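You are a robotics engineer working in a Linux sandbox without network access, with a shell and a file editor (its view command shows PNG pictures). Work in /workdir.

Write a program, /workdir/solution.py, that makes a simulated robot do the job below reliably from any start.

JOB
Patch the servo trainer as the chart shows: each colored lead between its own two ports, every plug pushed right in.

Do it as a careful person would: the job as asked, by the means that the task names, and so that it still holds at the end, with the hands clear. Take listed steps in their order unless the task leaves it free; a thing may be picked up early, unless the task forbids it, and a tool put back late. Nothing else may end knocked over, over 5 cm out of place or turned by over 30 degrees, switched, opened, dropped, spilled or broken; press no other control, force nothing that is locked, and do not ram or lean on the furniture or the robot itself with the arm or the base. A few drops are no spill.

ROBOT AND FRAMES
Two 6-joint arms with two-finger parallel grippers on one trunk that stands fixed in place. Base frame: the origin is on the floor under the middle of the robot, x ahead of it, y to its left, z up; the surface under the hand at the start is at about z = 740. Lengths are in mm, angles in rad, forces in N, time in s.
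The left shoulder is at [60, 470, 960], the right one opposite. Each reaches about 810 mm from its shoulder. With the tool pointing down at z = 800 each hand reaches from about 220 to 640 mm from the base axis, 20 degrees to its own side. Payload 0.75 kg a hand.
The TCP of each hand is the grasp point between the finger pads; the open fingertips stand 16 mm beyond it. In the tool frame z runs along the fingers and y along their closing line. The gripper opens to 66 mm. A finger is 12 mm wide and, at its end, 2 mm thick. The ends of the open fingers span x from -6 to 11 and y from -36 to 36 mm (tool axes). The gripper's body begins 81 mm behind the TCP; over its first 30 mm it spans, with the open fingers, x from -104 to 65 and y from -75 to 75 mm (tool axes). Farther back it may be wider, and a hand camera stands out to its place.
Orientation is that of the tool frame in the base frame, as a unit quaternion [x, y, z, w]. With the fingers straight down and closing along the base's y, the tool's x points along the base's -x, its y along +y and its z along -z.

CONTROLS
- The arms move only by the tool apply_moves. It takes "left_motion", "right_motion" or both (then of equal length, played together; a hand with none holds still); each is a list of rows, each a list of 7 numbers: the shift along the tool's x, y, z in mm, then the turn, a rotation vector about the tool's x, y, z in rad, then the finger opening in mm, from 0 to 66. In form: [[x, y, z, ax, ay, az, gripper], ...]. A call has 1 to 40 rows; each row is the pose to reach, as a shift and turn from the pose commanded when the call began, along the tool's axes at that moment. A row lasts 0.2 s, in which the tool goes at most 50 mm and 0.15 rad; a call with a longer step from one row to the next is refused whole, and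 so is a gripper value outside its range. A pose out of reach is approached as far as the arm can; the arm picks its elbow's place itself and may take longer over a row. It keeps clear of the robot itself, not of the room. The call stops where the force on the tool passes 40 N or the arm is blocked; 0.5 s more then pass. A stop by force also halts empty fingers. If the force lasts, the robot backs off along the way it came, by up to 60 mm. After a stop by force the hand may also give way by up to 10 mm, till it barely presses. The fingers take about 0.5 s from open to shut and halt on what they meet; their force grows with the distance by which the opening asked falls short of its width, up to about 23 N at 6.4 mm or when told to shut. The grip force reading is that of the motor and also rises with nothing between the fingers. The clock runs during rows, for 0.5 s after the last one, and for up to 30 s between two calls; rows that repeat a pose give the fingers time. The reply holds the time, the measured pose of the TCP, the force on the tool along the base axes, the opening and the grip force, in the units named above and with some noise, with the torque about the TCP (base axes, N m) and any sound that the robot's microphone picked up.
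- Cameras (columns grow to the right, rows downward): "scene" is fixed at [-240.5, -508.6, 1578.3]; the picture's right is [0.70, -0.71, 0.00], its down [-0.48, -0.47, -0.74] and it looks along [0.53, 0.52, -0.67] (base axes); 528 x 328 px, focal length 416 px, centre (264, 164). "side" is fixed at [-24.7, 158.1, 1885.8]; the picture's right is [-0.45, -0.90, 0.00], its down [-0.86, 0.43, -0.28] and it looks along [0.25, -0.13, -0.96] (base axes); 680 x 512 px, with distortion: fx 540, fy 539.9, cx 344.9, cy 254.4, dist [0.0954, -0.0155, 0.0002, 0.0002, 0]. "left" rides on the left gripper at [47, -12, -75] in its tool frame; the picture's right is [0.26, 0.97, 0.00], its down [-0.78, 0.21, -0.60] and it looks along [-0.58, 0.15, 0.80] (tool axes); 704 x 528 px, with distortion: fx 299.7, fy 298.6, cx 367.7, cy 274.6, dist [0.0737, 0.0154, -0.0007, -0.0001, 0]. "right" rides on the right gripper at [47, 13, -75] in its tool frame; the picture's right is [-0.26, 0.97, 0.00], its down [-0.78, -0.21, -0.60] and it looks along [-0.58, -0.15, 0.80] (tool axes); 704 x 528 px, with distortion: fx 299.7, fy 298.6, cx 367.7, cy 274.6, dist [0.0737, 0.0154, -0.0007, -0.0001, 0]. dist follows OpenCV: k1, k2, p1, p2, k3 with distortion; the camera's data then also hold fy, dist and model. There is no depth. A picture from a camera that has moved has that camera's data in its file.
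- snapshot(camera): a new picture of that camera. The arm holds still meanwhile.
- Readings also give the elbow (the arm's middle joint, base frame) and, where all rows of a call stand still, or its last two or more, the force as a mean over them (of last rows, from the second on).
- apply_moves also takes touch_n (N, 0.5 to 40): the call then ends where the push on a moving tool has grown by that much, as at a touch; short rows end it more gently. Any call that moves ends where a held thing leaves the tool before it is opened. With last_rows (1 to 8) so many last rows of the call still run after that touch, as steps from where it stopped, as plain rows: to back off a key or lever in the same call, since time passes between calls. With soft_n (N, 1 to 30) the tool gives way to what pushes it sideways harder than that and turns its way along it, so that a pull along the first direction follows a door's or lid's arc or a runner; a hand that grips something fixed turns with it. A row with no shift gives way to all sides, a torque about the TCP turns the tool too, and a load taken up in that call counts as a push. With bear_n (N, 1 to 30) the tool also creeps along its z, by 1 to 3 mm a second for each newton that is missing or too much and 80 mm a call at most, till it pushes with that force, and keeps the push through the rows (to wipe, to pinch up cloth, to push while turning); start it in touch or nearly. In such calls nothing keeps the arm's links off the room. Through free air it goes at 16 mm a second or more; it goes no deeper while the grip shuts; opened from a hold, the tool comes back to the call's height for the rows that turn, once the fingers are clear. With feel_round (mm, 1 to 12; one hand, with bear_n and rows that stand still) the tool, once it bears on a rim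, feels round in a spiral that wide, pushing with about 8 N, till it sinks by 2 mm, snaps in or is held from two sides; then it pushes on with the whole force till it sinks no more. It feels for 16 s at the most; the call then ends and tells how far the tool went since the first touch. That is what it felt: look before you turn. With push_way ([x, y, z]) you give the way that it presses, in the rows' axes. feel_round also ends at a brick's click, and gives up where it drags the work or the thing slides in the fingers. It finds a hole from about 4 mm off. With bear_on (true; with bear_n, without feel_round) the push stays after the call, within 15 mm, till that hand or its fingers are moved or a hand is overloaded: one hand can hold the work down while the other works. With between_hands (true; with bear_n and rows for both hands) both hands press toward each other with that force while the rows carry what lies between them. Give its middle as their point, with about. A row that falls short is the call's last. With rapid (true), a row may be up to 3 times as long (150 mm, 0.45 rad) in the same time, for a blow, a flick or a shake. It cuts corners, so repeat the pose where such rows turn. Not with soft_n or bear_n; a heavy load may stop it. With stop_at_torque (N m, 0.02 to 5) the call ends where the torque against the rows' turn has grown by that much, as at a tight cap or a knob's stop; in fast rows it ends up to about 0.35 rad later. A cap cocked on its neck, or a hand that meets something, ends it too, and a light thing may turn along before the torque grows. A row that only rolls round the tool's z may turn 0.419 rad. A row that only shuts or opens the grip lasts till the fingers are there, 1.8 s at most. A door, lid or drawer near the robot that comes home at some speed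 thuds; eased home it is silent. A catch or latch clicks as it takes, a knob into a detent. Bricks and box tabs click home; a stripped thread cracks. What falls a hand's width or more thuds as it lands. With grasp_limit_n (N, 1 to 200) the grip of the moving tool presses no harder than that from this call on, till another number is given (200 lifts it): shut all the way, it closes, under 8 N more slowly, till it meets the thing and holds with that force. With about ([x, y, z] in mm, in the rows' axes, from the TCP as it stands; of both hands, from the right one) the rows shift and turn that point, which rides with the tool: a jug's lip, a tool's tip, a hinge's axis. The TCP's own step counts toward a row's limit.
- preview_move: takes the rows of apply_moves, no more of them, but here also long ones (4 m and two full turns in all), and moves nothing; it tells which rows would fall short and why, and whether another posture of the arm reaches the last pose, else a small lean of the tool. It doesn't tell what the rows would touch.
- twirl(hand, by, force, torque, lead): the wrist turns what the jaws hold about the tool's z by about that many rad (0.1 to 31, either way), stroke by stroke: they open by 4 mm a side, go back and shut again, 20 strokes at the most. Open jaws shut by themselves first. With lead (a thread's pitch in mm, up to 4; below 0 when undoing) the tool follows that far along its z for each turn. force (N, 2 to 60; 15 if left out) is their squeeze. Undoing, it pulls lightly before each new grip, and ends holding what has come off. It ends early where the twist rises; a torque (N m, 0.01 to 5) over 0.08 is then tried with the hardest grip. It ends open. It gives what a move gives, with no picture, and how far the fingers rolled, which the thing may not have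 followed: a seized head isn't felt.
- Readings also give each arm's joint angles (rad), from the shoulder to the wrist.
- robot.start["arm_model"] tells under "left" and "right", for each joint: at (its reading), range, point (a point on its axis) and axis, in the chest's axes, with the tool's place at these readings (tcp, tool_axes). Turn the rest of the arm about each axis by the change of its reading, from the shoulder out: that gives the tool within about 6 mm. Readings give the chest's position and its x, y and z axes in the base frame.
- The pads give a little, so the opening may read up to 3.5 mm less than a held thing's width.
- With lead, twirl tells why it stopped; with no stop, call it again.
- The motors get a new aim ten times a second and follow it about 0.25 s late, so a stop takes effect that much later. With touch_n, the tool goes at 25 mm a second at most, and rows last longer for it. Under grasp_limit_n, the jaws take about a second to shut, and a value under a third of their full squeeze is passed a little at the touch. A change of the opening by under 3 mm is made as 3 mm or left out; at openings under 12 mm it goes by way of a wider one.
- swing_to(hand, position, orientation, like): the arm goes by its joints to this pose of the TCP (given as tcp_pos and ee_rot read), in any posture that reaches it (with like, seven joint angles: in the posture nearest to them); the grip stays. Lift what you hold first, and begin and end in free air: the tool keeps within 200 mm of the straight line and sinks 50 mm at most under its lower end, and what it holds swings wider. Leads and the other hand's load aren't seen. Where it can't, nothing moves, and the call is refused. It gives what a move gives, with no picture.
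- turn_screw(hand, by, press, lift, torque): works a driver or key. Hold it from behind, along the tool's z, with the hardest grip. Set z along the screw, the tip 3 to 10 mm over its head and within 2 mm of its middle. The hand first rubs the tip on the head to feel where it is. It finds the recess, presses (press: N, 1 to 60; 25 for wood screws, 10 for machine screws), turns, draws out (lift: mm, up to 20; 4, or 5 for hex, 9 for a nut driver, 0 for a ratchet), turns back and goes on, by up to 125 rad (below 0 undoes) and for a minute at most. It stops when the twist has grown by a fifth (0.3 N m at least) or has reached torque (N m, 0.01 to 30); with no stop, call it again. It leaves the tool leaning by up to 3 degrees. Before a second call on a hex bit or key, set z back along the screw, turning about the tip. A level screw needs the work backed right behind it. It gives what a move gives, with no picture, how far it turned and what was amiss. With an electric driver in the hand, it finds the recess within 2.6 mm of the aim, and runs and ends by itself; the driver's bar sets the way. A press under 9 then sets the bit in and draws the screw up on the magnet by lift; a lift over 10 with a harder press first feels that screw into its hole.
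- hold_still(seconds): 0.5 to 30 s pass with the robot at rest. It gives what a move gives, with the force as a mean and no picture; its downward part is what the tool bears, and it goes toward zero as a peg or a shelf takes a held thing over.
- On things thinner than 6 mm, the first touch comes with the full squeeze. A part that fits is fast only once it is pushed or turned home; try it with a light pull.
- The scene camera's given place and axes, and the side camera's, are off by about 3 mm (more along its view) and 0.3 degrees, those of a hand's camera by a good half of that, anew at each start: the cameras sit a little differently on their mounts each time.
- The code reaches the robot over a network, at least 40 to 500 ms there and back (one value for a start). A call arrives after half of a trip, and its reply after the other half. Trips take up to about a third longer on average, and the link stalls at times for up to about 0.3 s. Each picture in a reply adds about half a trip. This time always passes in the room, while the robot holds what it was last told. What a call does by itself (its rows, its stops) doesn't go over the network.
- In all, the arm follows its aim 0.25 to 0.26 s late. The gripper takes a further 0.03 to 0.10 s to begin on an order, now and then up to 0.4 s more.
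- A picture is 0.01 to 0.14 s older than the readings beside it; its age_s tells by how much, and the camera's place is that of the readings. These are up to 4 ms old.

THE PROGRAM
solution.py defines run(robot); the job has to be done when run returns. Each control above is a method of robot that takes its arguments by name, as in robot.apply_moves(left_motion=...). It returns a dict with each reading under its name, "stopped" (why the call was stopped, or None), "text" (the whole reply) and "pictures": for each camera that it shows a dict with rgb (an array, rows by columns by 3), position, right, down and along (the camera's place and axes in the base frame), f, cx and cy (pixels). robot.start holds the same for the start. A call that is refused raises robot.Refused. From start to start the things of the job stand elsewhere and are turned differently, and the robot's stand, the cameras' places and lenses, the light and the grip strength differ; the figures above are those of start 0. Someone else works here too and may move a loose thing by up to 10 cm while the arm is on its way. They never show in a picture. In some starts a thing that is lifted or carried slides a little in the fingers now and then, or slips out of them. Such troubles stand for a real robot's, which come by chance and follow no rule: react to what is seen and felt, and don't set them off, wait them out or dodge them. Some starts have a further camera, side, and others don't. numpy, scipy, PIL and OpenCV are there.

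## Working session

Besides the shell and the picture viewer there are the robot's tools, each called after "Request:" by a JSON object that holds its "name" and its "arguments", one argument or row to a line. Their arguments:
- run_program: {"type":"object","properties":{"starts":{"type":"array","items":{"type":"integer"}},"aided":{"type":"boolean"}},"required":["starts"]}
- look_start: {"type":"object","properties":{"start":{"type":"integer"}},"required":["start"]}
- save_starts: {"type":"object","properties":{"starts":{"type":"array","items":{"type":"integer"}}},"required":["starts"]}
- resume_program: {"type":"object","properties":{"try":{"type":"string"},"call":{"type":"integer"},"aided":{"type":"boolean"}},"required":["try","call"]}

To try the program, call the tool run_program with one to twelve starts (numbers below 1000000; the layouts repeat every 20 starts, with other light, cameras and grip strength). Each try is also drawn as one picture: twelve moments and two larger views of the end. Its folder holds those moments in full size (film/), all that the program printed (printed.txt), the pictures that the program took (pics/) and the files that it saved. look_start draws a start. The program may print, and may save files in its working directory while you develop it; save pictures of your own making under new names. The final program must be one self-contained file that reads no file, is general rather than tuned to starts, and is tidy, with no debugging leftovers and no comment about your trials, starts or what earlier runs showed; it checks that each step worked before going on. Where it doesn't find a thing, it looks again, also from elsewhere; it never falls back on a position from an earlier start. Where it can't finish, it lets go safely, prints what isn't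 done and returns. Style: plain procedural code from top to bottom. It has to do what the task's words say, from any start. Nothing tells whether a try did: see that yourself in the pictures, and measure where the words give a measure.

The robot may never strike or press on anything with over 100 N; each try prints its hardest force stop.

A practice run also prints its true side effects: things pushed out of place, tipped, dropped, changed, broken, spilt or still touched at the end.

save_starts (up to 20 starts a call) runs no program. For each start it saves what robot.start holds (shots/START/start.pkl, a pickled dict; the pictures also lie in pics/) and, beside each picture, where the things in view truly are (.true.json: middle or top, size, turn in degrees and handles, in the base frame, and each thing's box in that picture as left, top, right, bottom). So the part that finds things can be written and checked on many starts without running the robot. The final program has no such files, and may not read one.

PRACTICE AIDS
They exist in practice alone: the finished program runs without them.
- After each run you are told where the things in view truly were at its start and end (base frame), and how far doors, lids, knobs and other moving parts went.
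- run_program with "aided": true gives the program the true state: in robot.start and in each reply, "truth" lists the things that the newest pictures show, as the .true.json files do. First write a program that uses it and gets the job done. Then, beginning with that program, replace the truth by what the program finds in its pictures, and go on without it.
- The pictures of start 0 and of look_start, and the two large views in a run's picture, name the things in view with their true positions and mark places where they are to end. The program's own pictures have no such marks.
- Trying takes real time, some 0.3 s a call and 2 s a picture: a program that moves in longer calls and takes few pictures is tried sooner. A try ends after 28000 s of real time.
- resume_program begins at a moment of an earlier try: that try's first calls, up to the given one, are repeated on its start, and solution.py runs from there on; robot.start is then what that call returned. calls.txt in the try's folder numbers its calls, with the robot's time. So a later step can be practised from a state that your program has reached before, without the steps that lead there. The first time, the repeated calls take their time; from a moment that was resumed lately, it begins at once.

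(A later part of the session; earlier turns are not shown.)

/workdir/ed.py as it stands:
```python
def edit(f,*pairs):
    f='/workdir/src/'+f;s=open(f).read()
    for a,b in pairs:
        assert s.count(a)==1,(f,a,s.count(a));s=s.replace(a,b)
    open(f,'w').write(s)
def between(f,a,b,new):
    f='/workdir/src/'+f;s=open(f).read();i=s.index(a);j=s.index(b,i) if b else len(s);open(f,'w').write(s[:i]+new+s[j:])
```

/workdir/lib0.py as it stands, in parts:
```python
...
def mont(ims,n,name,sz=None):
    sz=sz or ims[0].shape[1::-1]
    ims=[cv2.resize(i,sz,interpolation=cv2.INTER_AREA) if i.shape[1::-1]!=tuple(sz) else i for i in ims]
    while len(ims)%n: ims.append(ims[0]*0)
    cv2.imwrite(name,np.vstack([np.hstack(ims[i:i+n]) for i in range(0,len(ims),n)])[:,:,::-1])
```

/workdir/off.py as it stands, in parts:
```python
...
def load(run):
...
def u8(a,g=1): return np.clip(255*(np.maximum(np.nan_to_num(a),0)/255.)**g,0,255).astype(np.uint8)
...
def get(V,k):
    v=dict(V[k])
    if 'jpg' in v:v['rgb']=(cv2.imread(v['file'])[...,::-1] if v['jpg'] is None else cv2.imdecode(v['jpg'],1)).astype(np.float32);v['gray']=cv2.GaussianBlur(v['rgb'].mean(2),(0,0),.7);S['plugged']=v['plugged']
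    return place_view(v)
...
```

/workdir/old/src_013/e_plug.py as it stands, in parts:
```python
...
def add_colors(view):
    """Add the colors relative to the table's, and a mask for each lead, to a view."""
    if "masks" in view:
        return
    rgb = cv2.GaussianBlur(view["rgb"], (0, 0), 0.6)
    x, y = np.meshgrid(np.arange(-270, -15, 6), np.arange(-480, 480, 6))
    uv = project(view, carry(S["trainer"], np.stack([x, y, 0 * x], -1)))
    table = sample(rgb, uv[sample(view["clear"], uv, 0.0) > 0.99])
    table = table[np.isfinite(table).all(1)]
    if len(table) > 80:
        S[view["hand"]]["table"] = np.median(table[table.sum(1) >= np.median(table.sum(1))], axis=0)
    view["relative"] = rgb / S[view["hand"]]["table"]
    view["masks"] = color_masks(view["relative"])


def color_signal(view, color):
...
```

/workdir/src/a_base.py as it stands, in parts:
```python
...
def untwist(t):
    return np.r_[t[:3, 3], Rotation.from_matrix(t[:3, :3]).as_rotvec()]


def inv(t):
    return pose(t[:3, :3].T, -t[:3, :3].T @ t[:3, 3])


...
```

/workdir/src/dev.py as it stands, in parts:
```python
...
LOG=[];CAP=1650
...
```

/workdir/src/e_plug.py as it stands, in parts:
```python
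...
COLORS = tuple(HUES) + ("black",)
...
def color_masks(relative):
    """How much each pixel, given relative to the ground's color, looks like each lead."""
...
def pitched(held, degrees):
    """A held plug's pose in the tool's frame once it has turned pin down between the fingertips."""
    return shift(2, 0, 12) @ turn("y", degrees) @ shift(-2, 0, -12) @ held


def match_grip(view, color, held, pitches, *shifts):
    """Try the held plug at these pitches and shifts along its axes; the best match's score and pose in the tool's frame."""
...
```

```bash
cd /workdir; cat src/e_plug.py src/d_hand.py; cat off.py
```

```text
# ---------------------------------------------------------------- seeing the plugs

HUES = {"red": (3, 19, 0.35), "orange": (-42, 21, 0.3), "yellow": (-82, 16, 0.35),
        "green": (-156, 36, 0.22), "blue": (122, 25, 0.5)}
COLORS = tuple(HUES) + ("black",)
BODY_R, BODY_HALF, PIN_R, PIN_TIP, TAIL = 7.0, 17.0, 3.0, 47.0, -27.0
SIDES, FRONT, REAR, PIN, TIP, CREASE = range(6)
PART_WORTH = np.array([0.5, 1.0, 1.0, 0.7, 2.5, 0.4])


def ramp(x, low, high):
    return np.clip((x - low) / (high - low), 0, 1)


def color_masks(relative):
    """How much each pixel, given relative to the ground's color, looks like each lead."""
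    level = np.log(np.maximum(relative, 0) + 0.035)
    red, blue = level[..., 0] - level[..., 1], level[..., 2] - level[..., 1]
    strength, hue, shade = np.hypot(red, blue), np.degrees(np.arctan2(blue, red)), relative.mean(-1)
    masks = {color: ramp(np.abs(wrap(hue - middle)), width + 4, width - 4) * ramp(strength, 0.6 * least, 1.4 * least)
             for color, (middle, width, least) in HUES.items()}
    hollow = cv2.morphologyEx(level[..., 0], cv2.MORPH_BLACKHAT, np.ones((45, 45), np.uint8))
    deep = ramp(shade, 0.25, 0.15) * ramp(hollow + blue - red, 0.1, 0.3)
    dark = (ramp(shade, 0.65, 0.45) * np.maximum(ramp(blue - red, 0.0, 0.15), deep)
            * ramp(strength, 0.75, 0.55) * (1 - masks["green"]))
    ridge = cv2.morphologyEx(level.max(-1), cv2.MORPH_BLACKHAT, np.ones((7, 7), np.uint8))
    colored = cv2.dilate(np.max(list(masks.values()), axis=0), np.ones((7, 7), np.uint8))
    masks["black"] = np.maximum(dark, ramp(ridge, 0.25, 0.55) * (1 - colored))
    return {color: mask.astype(np.float32) for color, mask in masks.items()}


def add_colors(view):
    """Add the colors relative to the table's, and a mask for each lead, to a view."""
    if "masks" in view:
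        return
    rgb = cv2.GaussianBlur(view["rgb"], (0, 0), 0.6)
    x, y = np.meshgrid(np.arange(-270, -15, 6), np.arange(-480, 480, 6))
    uv = project(view, carry(S["trainer"], np.stack([x, y, 0 * x], -1)))
    table = sample(rgb, uv[sample(view["clear"], uv, 0.0) > 0.99])
    table = table[np.isfinite(table).all(1)]
    if len(table) > 80:
        S[view["hand"]]["table"] = np.median(table[table.sum(1) >= np.median(table.sum(1))], axis=0)
    view["relative"] = rgb / S[view["hand"]]["table"]
    view["masks"], view["signals"] = color_masks(view["relative"]), {}


def color_signal(view, color):
    """A picture that is high on this lead and, for the bright colors, zero on the table and its shadows."""
    relative = view["relative"]
    if color == "black":
        return -0.5 * np.log(relative.mean(2) + 0.1)
    hue = np.radians(HUES[color][0])
    return relative @ np.float32([np.cos(hue), -np.cos(hue) - np.sin(hue), np.sin(hue)]) / (relative.mean(2) + 0.3)


def body_section():
    """Points round the body's section, a square with round corners, and their outward ways."""
    angles = np.arange(72) * np.pi / 36
    ring = np.c_[0 * angles, np.cos(angles), np.sin(angles)]
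    ring *= 6.85 / (np.abs(ring) ** 3.6).sum(1, keepdims=True) ** (1 / 3.6)
    outs = ring * np.abs(ring) ** 1.6
    return ring, outs / np.linalg.norm(outs, axis=1, keepdims=True)


SECTION, SECTION_OUTS = body_section()


def plug_outline(eye, crease=False):
    """Points of a plug's outline as seen from eye, with their outward ways, their tangents and their parts."""
    toward, away = np.arctan2(eye[2], eye[1]), np.hypot(eye[1], eye[2])
    axis, rows = np.array([1.0, 0, 0]), []
    facing = (SECTION_OUTS * (eye - SECTION)).sum(1) > 0
    first = int(np.argmax(facing & ~np.roll(facing, 1)))
    last = first + facing.sum() - 1
    for k, side in ((first, -1), (last % 72, 1)):
        rows += [[x * axis + SECTION[k], SECTION_OUTS[k], axis, [SIDES] * 3] for x in np.linspace(-15, 15, 12)]
        angle = toward + side * np.arccos(min(PIN_R / away, 1.0))
        out = np.array([0, np.cos(angle), np.sin(angle)])
        rows += [[x * axis + PIN_R * out, out, axis, [PIN] * 3] for x in np.linspace(22, 43, 8)]
    for end, part in ((-1, REAR), (1, FRONT), (-1, CREASE))[:3 if crease and eye[0] < -BODY_HALF else 2]:
        low, high = (last, first + 72) if end * eye[0] > BODY_HALF and part != CREASE else (first, last)
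        for k in (low + (high - low) * np.linspace(0.07, 0.93, 15)).round().astype(int) % 72:
            rows.append([end * (BODY_HALF - 0.4) * axis + 0.965 * SECTION[k], end * axis,
                         SECTION_OUTS[k, [0, 2, 1]] * [0, -1, 1], [part] * 3])
    ball = (PIN_TIP - 2.7) * axis
    across = np.array([0, -np.sin(toward), np.cos(toward)])
    ahead = np.cross(across, eye - ball) / np.linalg.norm(eye - ball)
    ahead *= np.sign(ahead[0])
    for angle in np.linspace(-0.6, 0.6, 5):
        out = ahead * np.cos(angle) + across * np.sin(angle)
        rows.append([ball + PIN_R * out, out, across * np.cos(angle) - ahead * np.sin(angle), [TIP] * 3])
    points, outs, ways, parts = np.array(rows, float).transpose(1, 0, 2)
    parts, rays = parts[:, 0], points - eye
    nearest = points - rays * ((points[:, 1:] * rays[:, 1:]).sum(1) / (rays[:, 1:] ** 2).sum(1))[:, None]
    off_axis = np.hypot(nearest[:, 1], nearest[:, 2])
    hidden = (parts == REAR) & (off_axis < 4.6) | (parts == FRONT) & (off_axis < 3.6) & (eye[0] > BODY_HALF)
    hidden |= np.isin(parts, (PIN, TIP)) & (points[:, 0] - rays[:, 0] * BODY_R / away < BODY_HALF + 2)
    return points[~hidden], outs[~hidden], ways[~hidden], parts[~hidden]


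def projected_outline(view, plug, crease=False):
    """Points of a plug's outline with their pixels, their outward normals in the picture and their parts."""
    points, outs, ways, parts = plug_outline((inv(plug) @ view["pose"])[:3, 3], crease)
    uv, along, across = project(view, carry(plug, [points, points + 0.1 * ways, points + 0.1 * outs]))
    normals = (along - uv)[:, ::-1] * [-1, 1] / (np.linalg.norm(along - uv, axis=1)[:, None] + 1e-9)
    return points, uv, normals * np.sign(((across - uv) * normals).sum(1))[:, None], parts.astype(int)


def outline_in_view(view, color, plug, span):
    """Match a plug's outline to the picture: points, their pixels, normals and parts, and how many are in sight."""
    points, uv, normals, parts = projected_outline(view, plug)
    clear = sample(view["clear"], uv, 0.0) > 0.99
    offset, peak, _, ok = edge_search(-view["signals"][color], uv, normals, span)
    inside = 2.5 + np.array([0, 2.0 * view["f"][0] / apart(plug, view["pose"]) * (color == "black")])[:, None, None]
    ok &= (peak > 0.035) & (sample(view["masks"][color], uv + (offset[:, None] - inside) * normals, 0.0).max(0) > 0.25)
    darker = edge_search(view["gray"], uv, normals, span)
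    dark_offset, dark_peak, level, dark_ok = darker
    sharp = dark_ok & (dark_peak > np.maximum(0.13 * level, 5)) & (parts == REAR) & ~(ok & (peak * level > dark_peak))
    offset, ok = np.where(sharp, dark_offset, offset), (ok | sharp) & (parts < PIN)
    if span <= 4:
        lighter = edge_search(-view["gray"], uv, normals, span)
        pin_offset, pin_peak, _, pin_ok = np.where(dark_peak > 0.7 * lighter[1], darker, lighter)
        offset = np.where(parts >= PIN, pin_offset, offset)
        ok |= (parts >= PIN) & (pin_ok > 0) & (pin_peak > 3)
    ok &= clear
    return points[ok], (uv + offset[:, None] * normals)[ok], normals[ok], parts[ok], int((clear & (parts < PIN)).sum())


def fit_plug(view, color, first, spread, spans, pin_weight=0.1, roll=0):
    """Fit a plug's pose to its outline; spread is the doubt of first along and about its three axes."""
    add_colors(view)
    if color not in view["signals"]:
        view["signals"][color] = color_signal(view, color)
    plug, bloom = first, 0.0
    weights = 1.0 / np.r_[spread, 0.5] ** 2
    for span in spans:
        points, target, normals, parts, in_sight = outline_in_view(view, color, plug @ turn("x", roll), span)
        points = carry(turn("x", roll), points)
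        for _ in range(3):
            here, *moved = project(view, carry(plug, points + 0.01 * np.eye(4, 3, -1)[:, None]))
            slope = ((moved - here) * normals).sum(-1).T * 100
            miss = ((here - target) * normals).sum(1) + bloom * (parts < PIN)
            jac = np.c_[slope, np.cross(points, slope), parts < PIN]
            trust = np.where(parts >= PIN, pin_weight, 1.0) / (1 + (miss * 2.5 / span) ** 2) / span ** 2
            step = np.linalg.solve(jac.T @ (jac * trust[:, None]) + np.diag(weights),
                                   -jac.T @ (miss * trust) - weights * np.r_[untwist(inv(first) @ plug), bloom])
            plug, bloom = plug @ twist(step), bloom + step[6]
    sides, front, rear, pin, tip = np.bincount(parts[np.abs(miss) < 1.3], minlength=5).tolist()
    return {"pose": plug, "color": color, "hits": sides + front + rear, "share": (sides + front + rear) / max(in_sight, 1),
            "ends": front + rear, "rear": rear, "pin": pin + tip, "tip": tip}


def pitched(held, degrees):
    """A held plug's pose in the tool's frame once it has turned pin down between the fingertips."""
    return shift(2, 0, 12) @ turn("y", degrees) @ shift(-2, 0, -12) @ held


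def match_grip(view, color, held, pitches, *shifts):
    """Try the held plug at these pitches and shifts along its axes; the best match's score and pose in the tool's frame."""
    add_colors(view)
    down, right = np.gradient(np.log(cv2.GaussianBlur(view["rgb"], (0, 0), 1.0) + 10), axis=(0, 1))
    power = (right ** 2 + down ** 2).mean(2) + 0.025 ** 2
    edges = np.dstack([(right ** 2 - down ** 2).mean(2) / power, (2 * right * down).mean(2) / power])
    tool, moves = view["pose"] @ inv(S[view["hand"]]["mount"]), np.array(list(itertools.product(*shifts)))
    cocked, mask, matches = np.interp(view["opening"], (13.5, 14.4, 15.0), (0, 22, 45)), view["masks"][color], []
    for pitch, roll in itertools.product(pitches, {cocked, -cocked}):
        plug = tool @ pitched(held, pitch)
        points, _, normals, parts = projected_outline(view, plug @ turn("x", roll), crease=True)
        uv = project(view, carry(plug, carry(turn("x", roll), points) + moves[:, None]))
        x, y = normals.T
        edge = (sample(edges, uv, 0.0) * np.c_[x * x - y * y, 2 * x * y]).sum(-1) - 0.3
        tint = sample(mask, uv - 3 * normals, 0.0) - sample(mask, uv + 3 * normals, 0.0) - 0.3
        evidence = (edge + 0.7 * tint * (parts < PIN) * (color != "black")) * sample(view["clear"], uv, 0.0)
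        scores = evidence @ PART_WORTH[parts] - np.abs(moves) @ (0.35, 1.0, 0.5) - 0.1 * abs(pitch)
        matches.append((scores.max(), pitched(held, pitch) @ pose(pos=moves[scores.argmax()])))
    return max(matches, key=lambda match: match[0])


def hits_box(eye, points, low, high):
    """Which rays from eye through the points pass through a box."""
    rays = np.where(np.abs(points - eye) < 1e-6, 1e-6, points - eye)
    a, b = (np.array(low) - eye) / rays, (np.array(high) - eye) / rays
    return np.minimum(a, b).max(-1) < np.maximum(a, b).min(-1)


MAP_STEP = 1.5
MAP_X, MAP_Y = np.meshgrid(np.arange(-360, 120, MAP_STEP), np.arange(-680, 680, MAP_STEP), indexing="ij")


def on_map(layer, points):
    return sample(layer, (points[..., 1::-1] - [MAP_Y[0, 0], MAP_X[0, 0]]) / MAP_STEP, 0.0)


def flat_masks(view, height):
    """The leads' masks laid onto a level plane over the table, and where the view shows that plane."""
    add_colors(view)
    eye = (inv(S["trainer"]) @ view["pose"])[:3, 3]
    grid = np.stack([MAP_X, MAP_Y, np.full_like(MAP_X, height)], -1)
    near = np.hypot(MAP_X - eye[0], MAP_Y - eye[1]) < 1.6 * eye[2]
    uv = np.full(MAP_X.shape + (2,), -9.0)
    uv[near] = project(view, carry(S["trainer"], grid[near]))
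    shown = sample(view["clear"], uv, 0.0) > 0.5
    for box in [((0, -BOX_SIZE[1], height - 1), BOX_SIZE)] + [plugged_box(port) for port in S["plugged"]]:
        shown[shown] = ~hits_box(eye, grid[shown], *box)
    return {color: sample(mask, uv, 0.0) * shown for color, mask in view["masks"].items()}, shown


def plugs_on_table(view, colors=COLORS, known=()):
    """The plugs that lie on the table in this picture, in the base frame; the known ones are looked for in their places too."""
    flats = flat_masks(view, BODY_R)[0]
    along, across = np.meshgrid(np.arange(-15, 15.1, 3), np.arange(-5, 5.1, 2.5))
    body = np.c_[along.ravel(), across.ravel()]
    flanks = np.array([(a, b) for a in np.arange(-15, 15.1, 5) for b in (-13.0, 13.0)])
    shoulders = np.array([(a, b) for a in (-26.0, 26.0) for b in (-7.0, 7.0)])
    tries = np.stack(np.meshgrid(np.arange(-8, 9), np.arange(-8, 9), np.arange(0, 180, 7.5)), -1).reshape(-1, 3)
    cos, sin = np.cos(np.radians(tries[:, 2:])), np.sin(np.radians(tries[:, 2:]))
    plugs = []

    def filled(flat, i, j, marks):
        return sample(flat, np.stack([j + tries[:, 1:2] + (sin * marks[:, 0] + cos * marks[:, 1]) / MAP_STEP,
                                      i + tries[:, :1] + (cos * marks[:, 0] - sin * marks[:, 1]) / MAP_STEP], -1), 0.0).mean(1)

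    for color in colors:
        flat = flats[color]
        thick = cv2.GaussianBlur(flat, (0, 0), 4.0 / MAP_STEP) - 0.7 * cv2.GaussianBlur(flat, (0, 0), 20.0 / MAP_STEP)
        for _ in range(8):
            i, j = np.unravel_index(thick.argmax(), thick.shape)
            if thick[i, j] < 0.4:
                break
            thick[max(i - 12, 0):i + 13, max(j - 12, 0):j + 13] = 0
            score = filled(flat, i, j, body) - 0.6 * filled(flat, i, j, flanks) - 0.3 * filled(flat, i, j, shoulders)
            if score.max() < 0.35:
                continue
            di, dj, yaw = tries[score.argmax()]
            guess = shift(MAP_X[i, j] + di * MAP_STEP, MAP_Y[i, j] + dj * MAP_STEP, BODY_R) @ turn("z", yaw)
            plugs += filter(None, [settle_plug(view, color, S["trainer"] @ guess)])
    for old in known:
        if all(apart(old["pose"], other["pose"]) > 6 for other in plugs):
            if on_map(flats[old["color"]], carry(local(old["pose"]), np.c_[body, 0 * body[:, 0]])).mean() > 0.3:
                plugs += filter(None, [settle_plug(view, old["color"], old["pose"])])
    distinct = []
    for plug in sorted(plugs, key=lambda plug: -plug["merit"]):
        if all((np.abs(inv(levelled(other["pose"])) @ plug["pose"])[:2, 3] > (28, 11)).any() for other in distinct):
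            distinct.append(plug)
    return distinct


def cord_score(view, color, plug):
    """How much the picture shows a cord behind this plug and a pin in front, rather than the other way round."""
    def band(image, stations, width):
        uv = project(view, carry(plug, [[[a, b, -0.5] for b in np.linspace(-width, width, 21)] for a in stations]))
        return sample(image, uv, 0.0), (sample(view["clear"], uv[:, 10], 0.0) > 0.5) / len(stations)

    def cord(stations, width):
        values, shown = band(view["masks"][color], stations, width)
        return (values.max(1) - 0.5) @ shown

    def dullness(stations):
        values, shown = band(view["signals"][color], stations, 1.5)
        return np.clip(2 * (values.mean(1) - body) + 0.3, -1.0, 0.4) @ shown

    if color != "black":
        near = np.arange(24, 44, 2.0)
        return cord(-near, 5) - cord(near, 5)
    near, far = np.arange(20, 31, 1.0), np.arange(54, 76, 2.0)
    body = np.median(band(view["signals"][color], np.arange(-14, 15, 2.0), 4)[0])
    return 1.5 * (dullness(-near) - dullness(near)) + 0.5 * (cord(-far, 12) - cord(far, 12))


def settle_plug(view, color, guess):
    """Fit a plug that lies flat or, seen from close by, on a cord or on its edge, and tell which way its pin points."""
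    size = view["f"][0] / apart(guess, view["pose"])
    wide, fits = max(int(5 * size), 5), []
    for height, roll in ((0, 0), (4, 0), (1, 45))[:3 if size > 1.6 else 1]:
        first = shift(0, 0, S["trainer"][2, 3] + BODY_R + height - guess[2, 3]) @ levelled(guess) @ turn("x", roll)
        spreads = [(10, 3, 3, 0.2, 0.1, 0.12)] * 2 if height else [(10, 10, 0.5, 0.02, 0.01, 0.3), (5, 5, 1.0, 0.06, 0.03, 0.2)]
        plug = fit_plug(view, color, first, spreads[0], (wide, max(wide // 2, 5), 5))["pose"]
        score = cord_score(view, color, levelled(plug))
        fit = fit_plug(view, color, plug @ turn("z", 180 * (score < 0)), spreads[1], (4, 3, 2, 2))
        fits.append({**fit, "sure": abs(score), "merit": fit["hits"] - 4 * (height > 0)})
    fit = max(fits, key=lambda fit: fit["merit"])
    x, y = fit["pose"][:2, 3]
    matches = fit["hits"] >= 20 and fit["share"] > (0.5 if size > 1.6 else 0.62) and fit["ends"] >= 4
    free = box_distance(carry(local(fit["pose"]), [(TAIL, 0, 0), (-TAIL, 0, 0)]), *FIXTURES[0]) > -2
    return fit if matches and free and x > STAND_X + 2 and abs(y) < 610 else None

# ---------------------------------------------------------------- the fingers

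FINGER_BLADE = [(7, 0, 16), (7, 2, 16), (-3, 0, 16), (-3, 2, 16), (12.7, 14, -12), (12, 2.7, -12), (16, 26, -35),
                (16, 5, -35), (-22, 26, -35), (-21.5, 5, -35), (-31, 7, -58), (-31, 30, -58), (16, 30, -58)]
FINGER_ROOT = [(16, 5, -35), (16, 26, -35), (24, 6, -44), (24, 29, -44), (28, 7, -54), (28, 30, -54), (27, 7, -63),
               (27, 30, -63), (18, 7, -80), (18, 30, -80), (-26, 7, -80), (-26, 30, -80), (-31, 7, -58), (-31, 30, -58)]
FINGER_EDGES = (((-2.7, -0.15, 16), (-21.3, 5.1, -35), (-1, -1, 0)), ((6.9, 1.95, 16), (12.75, 13.75, -12), (1, 1, 0)))


def on_finger(points, side, opening):
    return (np.array(points, float) + [0, opening / 2, 0]) * [1, side, 1]


def find_fingers(views):
    """Correct the camera's place on the hand by the outline of the fingers in its pictures."""
    arm, view = S[views[0]["hand"]], views[0]
    brightest = np.max([each["gray"] for each in views], axis=0)
    opening = np.mean([each["opening"] for each in views])
    points, ways, outs = [], [], []
    for side in (-1, 1):
        for tip, root, out in FINGER_EDGES:
            tip, root = on_finger([tip, root], side, opening)
            for u in np.linspace(0.1, 0.95, 14):
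                points.append(tip + u * (root - tip))
                ways.append(0.01 * (root - tip))
                outs.append(np.array(out) * [0.1, 0.1 * side, 0])
    points = np.array(points)

    def seen(at):
        return pixels(view, carry(inv(arm["nominal mount"]), at))

    along = seen(points + ways) - seen(points)
    normals = np.c_[-along[:, 1], along[:, 0]] / np.linalg.norm(along, axis=1)[:, None]
    normals *= np.sign(((seen(points + outs) - seen(points)) * normals).sum(1))[:, None]
    off = np.zeros(3)
    for span in (22, 12, 6, 3, 2):
        offset, peak, _, ok = edge_search(brightest, seen(points + off), normals, span)
        ok &= peak > 5
        target = seen(points + off) + offset[:, None] * normals
        off = least_squares(lambda x: np.r_[((seen(points + x) - target) * normals).sum(1)[ok], x * 0.05],
                            off, loss="cauchy", f_scale=span / 5).x
    if ok.sum() >= 30:
        arm["mount"] = pose(pos=-off) @ arm["nominal mount"]


def clear_of_fingers(view):
    """1 where the picture is not hidden by the hand's own fingers."""
    clear = np.ones(view["gray"].shape, np.float32)
    steps = np.linspace(0, 1, 8)[:, None]
    for side in (-1, 1):
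        for part in (FINGER_BLADE, FINGER_ROOT):
            corners = carry(inv(S[view["hand"]]["mount"]), on_finger(part, side, view["opening"]))
            points = (corners[:, None, None] * steps + corners[None, :, None] * (1 - steps)).reshape(-1, 3)
            outline = cv2.convexHull(pixels(view, points[points[:, 2] > 3]).round().astype(np.int32))
            cv2.fillConvexPoly(clear, outline, 0.0)
    return cv2.erode(clear, np.ones((3, 3), np.uint8))

import pickle,time,glob,json,sys
exec(''.join(open(f).read() for f in sorted(glob.glob('src/[a-k]_*.py'))))
from lib0 import mont
np.set_printoptions(suppress=True,linewidth=200,precision=1)
def say(*a):print(*a)
def load(run):
    LOG,V,S0=pickle.load(open(glob.glob(f'runs/{run}*/log.pkl')[0],'rb'))
    S.clear();S.update(S0)
    fs=sorted([f for f in glob.glob(glob.glob(f'runs/{run}*/log.pkl')[0][:-7]+'pics/*.png') if 'left' in f or 'right' in f],key=lambda f:int(f.split('/')[-1].split('_')[0]))
    for v,f in zip(V[::-1],fs[::-1]): v['file']=f
    for v in V:
        if 'jpg' in v:continue
        v['rgb']=v['rgb'].astype(np.float32);v['gray']=cv2.GaussianBlur(v['rgb'].mean(2),(0,0),.7)
    return LOG,V
def repose(v):
    v['pose']=true_pose(v['hand'],v['q'])@S[v['hand']]['mount'];return v
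def u8(a,g=1): return np.clip(255*(np.maximum(np.nan_to_num(a),0)/255.)**g,0,255).astype(np.uint8)
def save(name,im): cv2.imwrite('v/'+name+'.png',np.ascontiguousarray(im[:,:,::-1]))
def plane(v,T,xr,yr,s,g=1,grid=10):
    X,Y=np.meshgrid(np.arange(*xr,s),np.arange(*yr,s));im=u8(sample(v['rgb'],project(v,carry(T,np.stack([X,Y,X*0],-1))),0.),g).copy()
    if grid:
        for x in range(int(np.ceil(xr[0]/grid))*grid,int(xr[1]),grid):
            c=int(round((x-xr[0])/s));im[::4,c]=(255,0,255) if x else (255,0,0);cv2.putText(im,str(x),(c+1,9),0,.33,(0,0,255),1)
        for y in range(int(np.ceil(yr[0]/grid))*grid,int(yr[1]),grid):
            c=int(round((y-yr[0])/s));im[c,::4]=(255,0,255) if y else (255,0,0);cv2.putText(im,str(y),(0,c-1),0,.33,(0,0,255),1)
    return im

def get(V,k):
    v=dict(V[k])
    if 'jpg' in v:v['rgb']=(cv2.imread(v['file'])[...,::-1] if v['jpg'] is None else cv2.imdecode(v['jpg'],1)).astype(np.float32);v['gray']=cv2.GaussianBlur(v['rgb'].mean(2),(0,0),.7);S['plugged']=v['plugged']
    return place_view(v)
def where(p):T=local(p);return f"({T[0,3]:.0f},{T[1,3]:.0f},{T[2,3]:.1f},{heading(T):.0f})"
def brief(f): return f"h{f['hits']} s{f['share']:.2f} e{f['ends']} r{f['rear']} p{f['pin']} t{f['tip']}"
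```

```bash
cd /workdir && for d in runs/023_start*; do echo "== $d"; grep -E "THUD|STOP|pick failed|REVERSED|TUG|not seen|PULL OUT|draw back|END|straddle|refused|trainer guess|swung\? [5-9]|swung\? [0-9][0-9]|grip check (-|[0-3]\.)" $d/log.txt | cut -c1-130; done
```

```text
== runs/023_start101
[4 v-1] trainer guess [519.  64. 740.]
[546 v70] END 915.9 [] cpu 59 MB 299
== runs/023_start103
[4 v-1] trainer guess [519. -41. 740.]
[494 v62] draw back -41.67101084161952
[567 v69] END 881.9 [] cpu 58 MB 293
== runs/023_start104
[4 v-1] trainer guess [525.  61. 740.]
[174 v40] not seen from hover
[182 v44] not seen from hover
[241 v70] TUG green [-154.5 -249.5] [  19.  -108.3] [-134.5 -200.2] right (0, 5, 0, 0) 10.0
[252 v71] STOP stopped in row 8 (right hand): the held thing left the tool; the commanded pose is now the measured one []
[346 v98] STOP stopped in row 2 (left hand): the held thing left the tool; the commanded pose is now the measured one ['heard: sna
[400 v103] swung? 5.8
[595 v126] END 947.9 [] cpu 111 MB 312
== runs/023_start108
[4 v-1] trainer guess [525.  58. 740.]
[123 v32] straddle [-51.6  -2.9   1.2]
[393 v53] STOP stopped in row 5 (left hand): the force on the tool passed its limit at 40 N (the readings are from after the stop)
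[692 v82] END 1038.8 [] cpu 70 MB 301
== runs/023_start110
[4 v-1] trainer guess [516.  10. 740.]
[191 v37] swung? 6.2
[284 v46] END 472.9 [] cpu 42 MB 303
== runs/023_start111
[4 v-1] trainer guess [525.  70. 740.]
[469 v64] straddle [-53.9  -1.1  -3.5]
[777 v93] END 1064.2 [] cpu 74 MB 298
== runs/023_start113
[4 v-1] trainer guess [531. 112. 740.]
[63 v25] TUG orange [-31.5 200.5] [-200.     2.7] [-139.9  220.5] left (0, 5, -10, 0) 12.2
[394 v55] STOP stopped in row 2 (left hand): the force on the tool passed its limit at 40 N (the readings are from after the stop)
[544 v67] STOP stopped in row 2 (left hand): the force on the tool passed its limit at 40 N (the readings are from after the stop)
[611 v74] END 916.7 [] cpu 63 MB 281
== runs/023_start114
[4 v-1] trainer guess [471. -38. 740.]
[486 v61] STOP stopped in row 2 (right hand): the force on the tool passed its limit at 40 N (the readings are from after the stop
[568 v90] TUG blue [-216.   -12.5] [ 11.1 -69.1] [-208.9  -60.8] right (0, 5, 0, 0) 10.7
[640 v118] TUG blue [-216.  -59.] [56.4 94.4] [-198.7   -8.7] right (0, 5, 0, 0) 11.6
[712 v125] swung? 16.2
[723 v127] not seen from hover
[784 v134] END 1148.5 [] cpu 99 MB 296
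== runs/023_start116
[4 v-1] trainer guess [525.  13. 740.]
[67 v27] TUG green [-18.  73.] [-188.6  -66.6] [-142.    34.4] left (0, 5, 20, 180) 16.6
[229 v45] pick failed
[338 v60] STOP stopped in row 6 (left hand): the force on the tool passed its limit at 40 N (the readings are from after the stop)
[355 v65] not seen from hover
[361 v67] not seen from hover
[380 v74] not seen from hover
[399 v81] not seen from hover
[465 v111] TUG red [-72. 211.] [-114.    97.4] [-130.4  267.5] left (0, 5, 0, 180) 10.0
[1045 v205] END 1526.8 [] cpu 148 MB 301
== runs/023_start117
[4 v-1] trainer guess [528.   7. 740.]
[401 v58] END 659.3 [] cpu 52 MB 302
== runs/023_start118
[4 v-1] trainer guess [516.   7. 740.]
[635 v73] END 968.4 [] cpu 63 MB 312
== runs/023_start119
[4 v-1] trainer guess [519.   7. 740.]
[689 v79] STOP stopped in row 23 (left hand): the force on the tool passed its limit at 40 N (the readings are from after the stop
[777 v88] END 1074.4 [] cpu 69 MB 296
```

```bash
cd /workdir && cat > e16.py <<'E'
from ed import edit, between
edit('e_plug.py',
('''    view["masks"], view["signals"] = color_masks(view["relative"]), {}
''','''    view["masks"] = color_masks(view["relative"])
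    view["signals"] = {color: color_signal(view["relative"], color) for color in COLORS}
'''),
('''def color_signal(view, color):''','''def color_signal(relative, color):'''),
('''    relative = view["relative"]
    if color == "black":''','''    if color == "black":'''),
('''    if color not in view["signals"]:
        view["signals"][color] = color_signal(view, color)
''',''))
E
python3 e16.py; grep -n "signals\|color_signal" src/*.py; sed -n '/^\[38[0-9] /,/^\[42[0-9] /p' runs/023_start104/log.txt | cut -c1-260; echo; sed -n '/^\[16[0-9] /,/^\[22[0-9] /p' runs/023_start110/log.txt | cut -c1-260; echo; sed -n '/^\[5[0-9][0-9] /,$p' runs/023_start114/log.txt | cut -c1-220
cat > sh2.py <<'E'
exec(open('off.py').read())
ims=[]
for spec in sys.argv[1].split(';'):
    run,ks=spec.split(':');LOG,V=load(run)
    for k in eval(ks+','):
        im=u8(get(V,k)['rgb'],.7).copy();cv2.putText(im,f"{run[-3:]} {k%len(V)} {V[k]['hand'][0]} c{V[k]['call']}",(5,25),0,.8,(255,0,255),2);ims.append(im)
n=int(sys.argv[2]) if len(sys.argv)>2 else 3
w=min(704,1600//n);mont(ims,n,'v/a.png',(w,w*3//4))
E
python3 sh2.py '023_start104:102,103;023_start110:36,37;023_start114:124,125' 2
```

```text
src/e_plug.py:47:    view["signals"] = {color: color_signal(view["relative"], color) for color in COLORS}
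src/e_plug.py:50:def color_signal(relative, color):
src/e_plug.py:115:    offset, peak, _, ok = edge_search(-view["signals"][color], uv, normals, span)
src/e_plug.py:259:        values, shown = band(view["signals"][color], stations, 1.5)
src/e_plug.py:266:    body = np.median(band(view["signals"][color], np.arange(-14, 15, 2.0), 4)[0])
[382 v102] creep  0:-1.4,0.6,0.4/9 0:-0.6,1.0,0.8/9 0:0.2,1.5,0.1/8 0:1.1,1.5,0.5/9 0:1.8,0.6,0.2/11 3:2.7,0.6,1.2/14 3:6.7,-0.2,2.0/7 0:8.1,-0.1,1.3/11
[398 v102] creep  0:8.6,0.2,0.3/9 3:10.1,0.2,0.2/13 3:10.1,0.3,0.1/13 6:10.2,0.2,0.1/11 9:12.3,0.2,-0.9/15 9:13.1,-0.0,-1.2/18 9:14.9,-0.1,-1.2/18 9:17.2,-0.2,-1.4/16 9:18.3,-0.0,-1.6/20 9:18.4,0.0,-1.7/22 12:18.3,-0.0,-1.8/25 15:18.3,-0.1,-1.7/8 18:18.4,0.0,-
[400 v103] swung? 5.8
[402 v103] lay down at (-31,-338,37.2,-79)
[419 v108] search done; missing set()
[419 v108] JOB blue (-205,-25,7.0,83) -> 6 right (-3, 25, 0, 0) 4.3 True False -107.0
[421 v109] hover (-206,-23,6.8,83) h41 s0.85 e21 r6 p7 t5 ((-3, 25, 0, 0), np.float64(7.8)) True

[163 v35] grip check 38.5 12.9 [ 2.1  0.5 -1.2] -1 tip [ 2.1  0.5 -0.4]
[166 v36] grip check 24.9 12.9 [ 0.6 -0.  -1.4] -6 tip [ 0.3 -0.   3.1]
[166 v36] ring 29 [ 0.  -0.2  0. ] 0.1
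[178 v36] creep  0:-1.7,0.1,0.7/7 0:-0.9,0.1,-0.8/8 0:-0.0,-0.2,-0.7/8 0:1.0,0.6,-0.9/9 0:2.0,-0.0,0.5/9 0:2.9,-0.5,0.3/10 0:3.0,-0.6,0.0/9 3:6.8,0.7,2.8/2 0:9.1,0.2,1.6/11
[189 v36] creep  0:9.7,0.4,0.7/13 3:10.1,0.5,0.6/18 6:10.2,0.3,0.2/15 9:12.3,0.3,-1.0/19 9:12.8,0.6,-1.4/18 12:12.9,0.6,-1.4/23 15:13.1,0.7,-1.2/16 18:13.2,0.7,-0.9/22 18:13.5,0.6,-1.1/31 18:14.1,0.7,-0.8/19 18:14.5,0.7,0.2/18
[191 v37] swung? 6.2
[193 v37] lay down at (-32,314,38.7,71)
[202 v38] search done; missing set()
[202 v38] JOB blue (-181,-163,7.0,90) -> 6 right (-3, 25, 0, 0) 3.5 True False -107.0
[206 v39] hover (-182,-161,6.7,90) h47 s0.98 e23 r9 p9 t5 ((-3, 25, 0, 0), np.float64(5.1)) True
[211 v39] grip [ 0.1  0.6 -0.7] 12.9 [-6.8 -5.1  3.3]
[215 v40] grip check 23.0 12.9 [ 1.3  0.  -0.8] -3 tip [1.3 0.  1.2]
[218 v41] grip check 29.4 12.9 [-1.  0.  1.] 0 tip [-1.  0.  1.]
[218 v41] ring 24 [ 0.   0.4 -0.1] -0.0
[228 v41] creep  0:-2.0,2.0,2.2/2 0:0.0,0.3,2.9/-4 0:1.4,-0.6,0.5/11 0:1.5,-0.5,0.3/12 3:4.0,-0.3,0.8/12 3:7.0,-0.3,1.0/12 3:9.1,-0.3,0.9/14

[507 v63] creep snap 0:-40.3,1.5,-0.4/7 3:-38.2,1.9,-0.5/2 3:-38.1,1.4,-0.7/6 6:-37.9,1.0,-1.0/7 9:-37.5,0.5,-0.5/15 12:-36.2,-0.0,-0.2/19 12:-35.8,0.2,-0.1/20
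[562 v87] search done; missing {'blue'}
[564 v88] socket 281 0.77 [-0.1 -0.3 -0.2]
[564 v88] seated blue 30.0 h0 s0.00 e0 r0 p10 t5
[566 v89] socket 326 0.91 [-0.   0.  -0.4]
[566 v89] seated blue 30.0 h0 s0.00 e0 r0 p7 t0
[568 v90] socket 273 0.74 [ 0.1 -0.1 -0.1]
[568 v90] seated blue 30.0 h0 s0.00 e0 r0 p5 t4
[568 v90] TUG blue [-216.   -12.5] [ 11.1 -69.1] [-208.9  -60.8] right (0, 5, 0, 0) 10.7
[570 v91] cord offset [ 0.  -1.5]
[575 v91] pinched 1.7 [ 0.7 -0.2 -0.6] [0.4 0.  5.1]
[578 v91] pulled 1.7 [1.4 0.7 3.6]
[634 v115] search done; missing {'blue'}
[636 v116] socket 286 0.77 [ 0.1 -0.2 -0.1]
[636 v116] seated blue 30.0 h0 s0.00 e0 r0 p9 t4
[638 v117] socket 321 0.9 [-0.   0.1 -0.4]
[638 v117] seated blue 30.0 h0 s0.00 e0 r0 p7 t0
[640 v118] socket 274 0.74 [-0. -0.  0.]
[640 v118] seated blue 30.0 h0 s0.00 e0 r0 p3 t2
[640 v118] TUG blue [-216.  -59.] [56.4 94.4] [-198.7   -8.7] right (0, 5, 0, 0) 11.6
[642 v119] cord offset [0.  4.5]
[647 v119] pinched 2.1 [ 0.5  0.2 -0.5] [-3.4 -6.5  3.7]
[650 v119] pulled 2.1 [-2.1 -3.3  3.1]
[658 v121] search done; missing set()
[658 v121] JOB blue (-267,36,7.0,-163) -> 7 right (-3, 25, 0, 0) 4.0 True False -107.0
[660 v122] hover (-270,39,7.1,-170) h36 s0.75 e21 r6 p1 t0 ((-3, 25, 0, 0), np.float64(3.6)) True
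[665 v122] grip [-1.5 -0.1  0.5] 12.7 [-4.2 -9.7  3.1]
[670 v123] grip check 8.3 12.7 [ 0.   0.  -1.4] 32 tip [ -7.3   0.  -26.7]
[673 v124] grip check 12.6 12.7 [ 0.  -0.8 -0.4] 1 tip [ 0.  -0.8 -0.8]
[673 v124] ring 10 [ 0.   1.6 -0.5] 0.0
[695 v124] creep  0:-2.6,0.9,0.7/4 0:-1.8,0.5,-0.4/5 0:-0.6,0.5,-1.0/2 0:0.6,0.8,1.4/2 0:1.2,1.9,0.7/4 3:1.5,2.0,1.1/6 6:1.5,1.8,1.4/3 6:1.8,1.8,1.7/14 6:1.6,1.4,1.4/4 6:1.9,0.0,2.5/2 6:2.3,0.4,1.9/15 6:2.3,0.8,-0.4/16 6
[710 v124] creep  0:7.8,-0.9,1.3/6 3:8.1,-0.6,0.9/10 6:8.3,-0.6,1.4/11 9:9.8,-0.8,2.8/14 9:12.1,-0.5,3.5/14 9:16.1,-0.8,2.1/12 5:17.4,-0.0,-0.7/11 5:17.8,-0.0,-0.8/10 8:19.7,-0.3,-0.8/11 8:21.4,-1.1,-0.1/10 8:23.6,-0.8,1
[712 v125] swung? 16.2
[714 v125] lay down at (-265,40,47.2,10)
[721 v126] search done; missing set()
[721 v126] JOB blue (-168,21,7.0,-91) -> 7 right (-3, 15, 0, 0) 7.7 True False -107.0
[723 v127] not seen from hover
[725 v128] search done; missing set()
[725 v128] JOB blue (-169,20,7.0,-89) -> 7 right (4, 25, 0, 0) 6.9 True False -107.0
[727 v129] hover (-171,22,7.3,-88) h25 s0.54 e13 r1 p10 t3 ((-9, 15, 0, 0), np.float64(15.0)) True
[732 v129] grip [0.6 0.3 0.5] 14.4 [ 4.4 12.3  9.3]
[736 v130] grip check 15.0 14.4 [ 0.3 -0.5  0. ] 0 tip [ 0.3 -0.5 -0. ]
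[739 v131] grip check 25.3 14.4 [0.3 0.  0. ] 0 tip [ 0.3  0.  -0. ]
[739 v131] ring 23 [ 0.   0.8 -0.5] -0.2
[751 v131] creep  0:-3.0,0.5,0.0/7 0:-1.8,0.4,1.7/-3 0:-0.1,-1.1,-0.6/5 0:1.1,-0.6,0.6/7 0:2.2,-0.6,1.0/7 0:3.1,-0.3,0.3/7 0:3.2,-0.5,0.5/7 3:6.1,-0.4,0.6/5 3:8.2,-0.4,0.6/8
[767 v131] creep snap 0:8.2,-0.3,0.2/7 3:9.3,-0.4,0.6/8 3:10.1,-0.3,0.6/10 3:10.6,-0.3,0.6/10 6:13.6,-0.3,0.4/10 2:14.0,-0.3,0.4/12 5:17.0,-0.3,0.4/11 5:18.1,-0.3,0.3/13 5:18.8,-0.4,-0.1/18 8:19.9,-0.4,0.2/19 8:20.2,-0.2
[773 v132] search done; missing set()
[773 v132] JOB black (-189,68,7.0,-91) -> 9 right (-3, 5, 0, 0) 6.8 True False -107.0
[775 v133] hover (-192,71,6.9,-93) h38 s0.79 e21 r9 p0 t0 ((-3, 5, 0, 0), np.float64(7.8)) True
[780 v133] grip [ 0.3 -1.6 -0.3] 12.7 [ 0.1 -2.   8.5]
[784 v134] grip check 22.0 12.7 [ 0.3 -0.5 -1. ] -1 tip [ 0.3 -0.5 -0.1]
[784 v134] END 1148.5 [] cpu 99 MB 296
```

View /workdir/v/a.png

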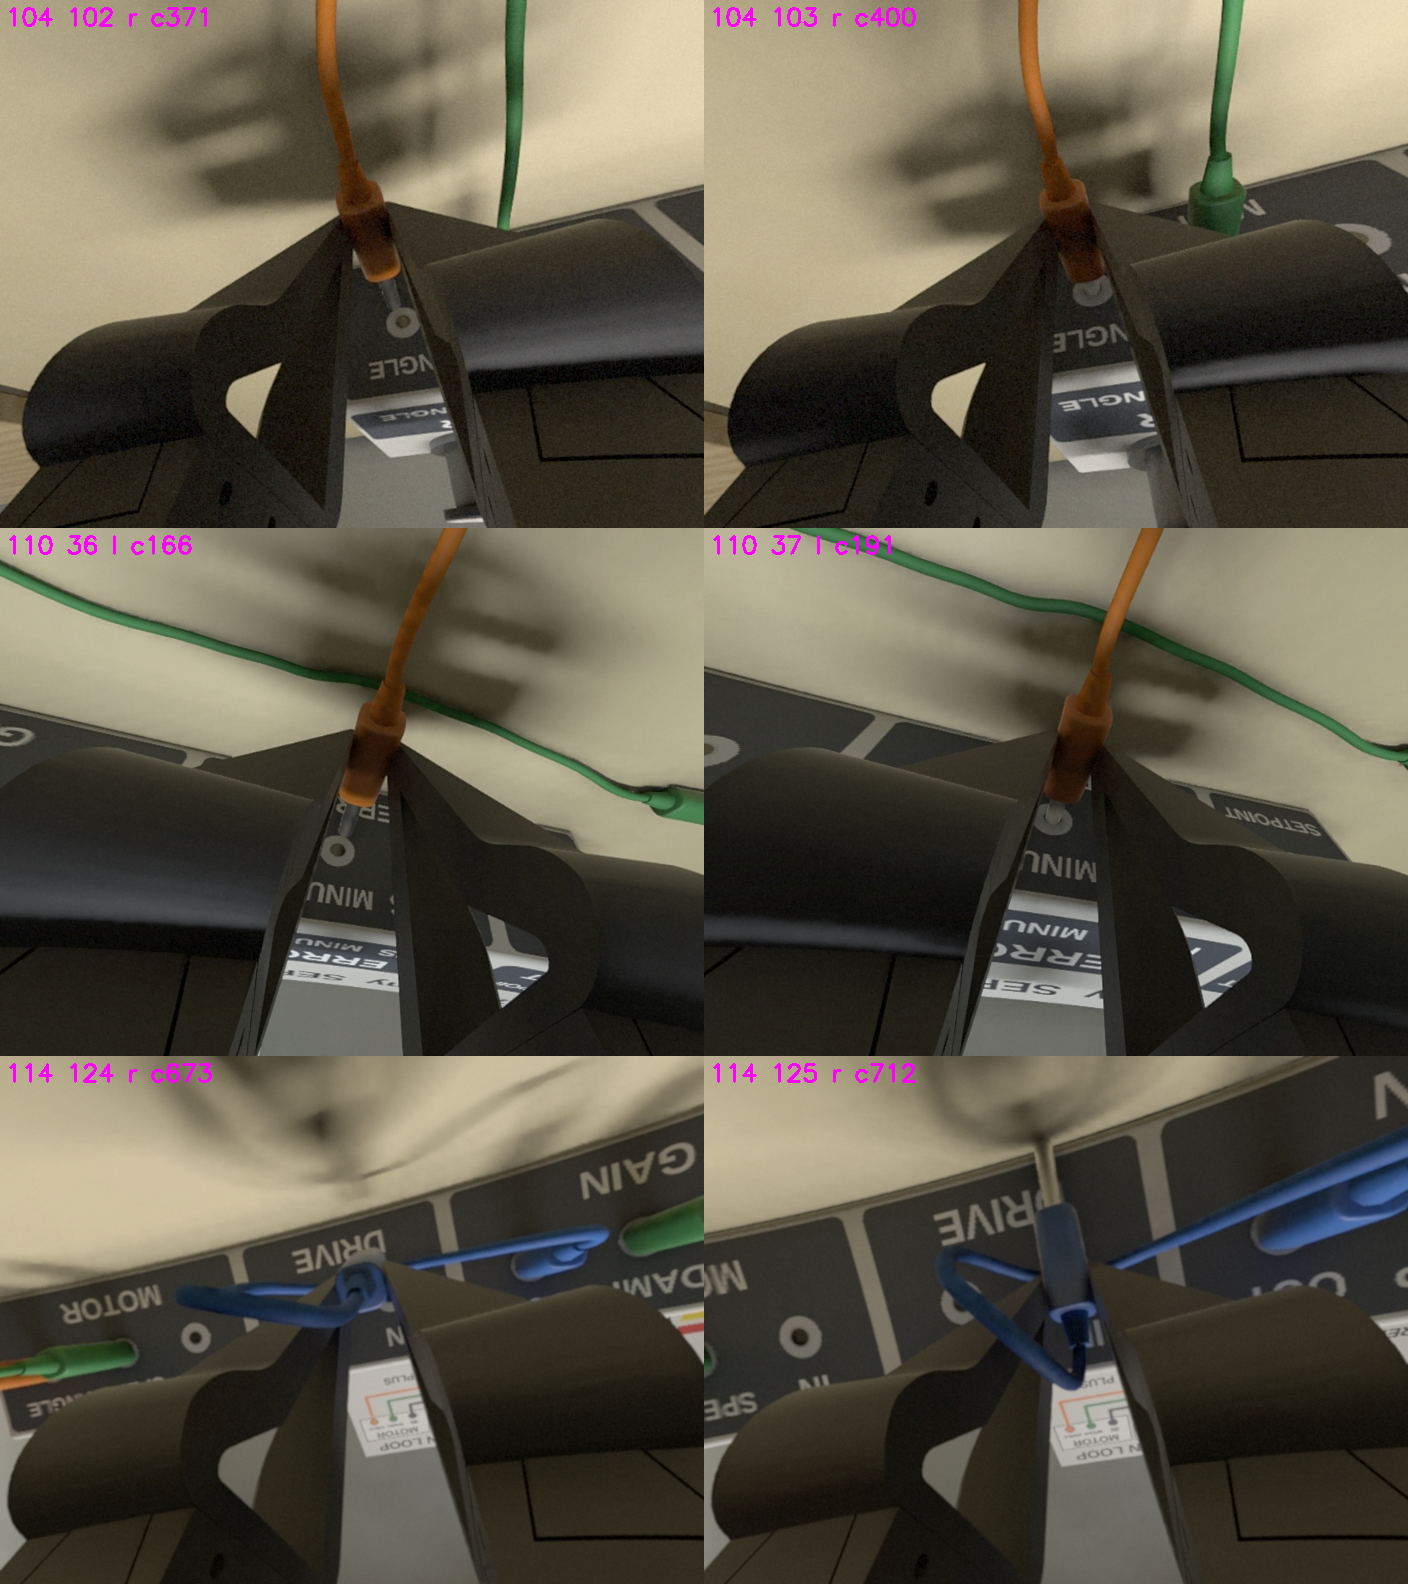

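```bash
cd /workdir && cat > t82.py <<'E'
exec(open('off.py').read())
import re
for d in sorted(glob.glob('runs/023_*')):
    LOG,V=load(d[5:]);txt=open(d+'/log.txt').read().split('\n');color=None
    for l in txt:
        m=re.search(r'JOB (\w+)',l)
        if m: color=m[1]
        m=re.match(r'\[\d+ v(\d+)\] swung\? (\S+)',l)
        if m:
            v=get(V,int(m[1]));held=v['held']
            a=match_grip(v,color,pitched(held,75),range(-30,31,2),range(-15,4),(0,),range(-6,7))[0]
            b,h=match_grip(v,color,held,range(-20,21,2),range(-15,4),(0,),range(-3,4))
            print(d[-3:],m[1],color,m[2],round(a,1),'| straight',round(b,1),untwist(inv(held)@h)[[0,2,4]]*[1,1,57.3])
E
python3 t82.py
```

```text
101 43 blue 0.1 0.1 | straight 16.4 [-0.1  0.6  6. ]
103 47 red -2.7 -2.6 | straight 13.5 [0.8 0.5 6. ]
103 53 green -3.2 -3.1 | straight 15.6 [ 0.2  1.6 14. ]
103 59 red 2.1 2.2 | straight 13.5 [-1.  1.  0.]
104 35 green -1.3 -1.3 | straight 22.2 [ 0.9 -1.2  2. ]
104 103 orange 5.8 5.8 | straight 17.3 [-1.   2.5  6. ]
104 112 blue -1.8 -1.8 | straight 14.0 [ 2.3  1.6 10. ]
104 118 blue -4.5 -4.6 | straight 17.3 [-1.1  0.7  4. ]
108 31 green 0.9 0.9 | straight 18.8 [-1.   0.8  2. ]
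108 53 red -2.1 -2.0 | straight 24.0 [-0.2 -0.3  2. ]
108 60 red -2.1 -2.1 | straight 23.5 [-1.1 -0.2  2. ]
108 68 red -0.2 -0.2 | straight 16.2 [ 0.4 -2.5 -6. ]
110 31 orange 0.8 0.8 | straight 19.7 [-0.4 -1.6  8. ]
110 37 orange 6.2 6.2 | straight 24.8 [-2.4  0.8  4. ]
111 35 green -0.7 -0.7 | straight 21.4 [-1.   1.8  4. ]
111 63 blue -2.8 -2.8 | straight 21.1 [-0.  -0.2  2. ]
111 69 blue -5.5 -5.5 | straight 19.2 [-4.   1.9  2. ]
111 77 blue -4.5 -4.4 | straight 22.2 [ 1. -0.  0.]
113 38 green -2.9 -2.9 | straight 14.4 [-2.   2.5  6. ]
113 56 red -0.2 -0.2 | straight 19.2 [0.1 0.9 2. ]
113 62 blue -2.6 -2.6 | straight 21.2 [-0.1 -1.2  2. ]
113 68 blue -4.7 -4.7 | straight 18.9 [0. 0. 0.]
114 43 green -5.3 -5.3 | straight 16.8 [-0.9 -0.1  4. ]
114 49 red 1.6 1.5 | straight 7.8 [ -2.2   1.6 -16. ]
114 55 red -4.5 -4.5 | straight 13.7 [-1.  0.  0.]
114 62 blue 2.7 2.7 | straight 6.0 [  2.4   1.  -12. ]
114 125 blue 16.2 16.2 | straight -2.1 [0. 0. 0.]
116 38 orange -1.3 -1.2 | straight 24.9 [-1.  0.  0.]
116 60 red -3.0 -3.0 | straight 23.7 [0. 0. 0.]
116 122 green -5.4 -5.4 | straight 13.1 [ 1.6 -0.9 12. ]
116 162 red -1.9 -1.9 | straight 17.8 [-0.1  0.4  8. ]
118 31 blue -5.0 -5.0 | straight 19.9 [-1.   0.7  4. ]
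118 41 green 0.7 0.6 | straight 16.9 [ 2.7  0.8 12. ]
118 51 red -5.9 -5.9 | straight 19.6 [-0.1  0.8  2. ]
118 62 yellow -1.3 -1.3 | straight 28.0 [-0.   0.8  2. ]
119 31 blue -3.6 -3.6 | straight 24.6 [-1.  0.  0.]
119 40 blue -4.0 -3.9 | straight 14.4 [0.1 1.3 6. ]
119 46 green -6.1 -6.2 | straight 13.9 [0.9 0.4 4. ]
119 52 orange -0.5 -0.5 | straight 20.4 [-1.8  2.   4. ]
119 58 orange -1.6 -1.6 | straight 15.8 [-0.8 -0.7 -6. ]
```

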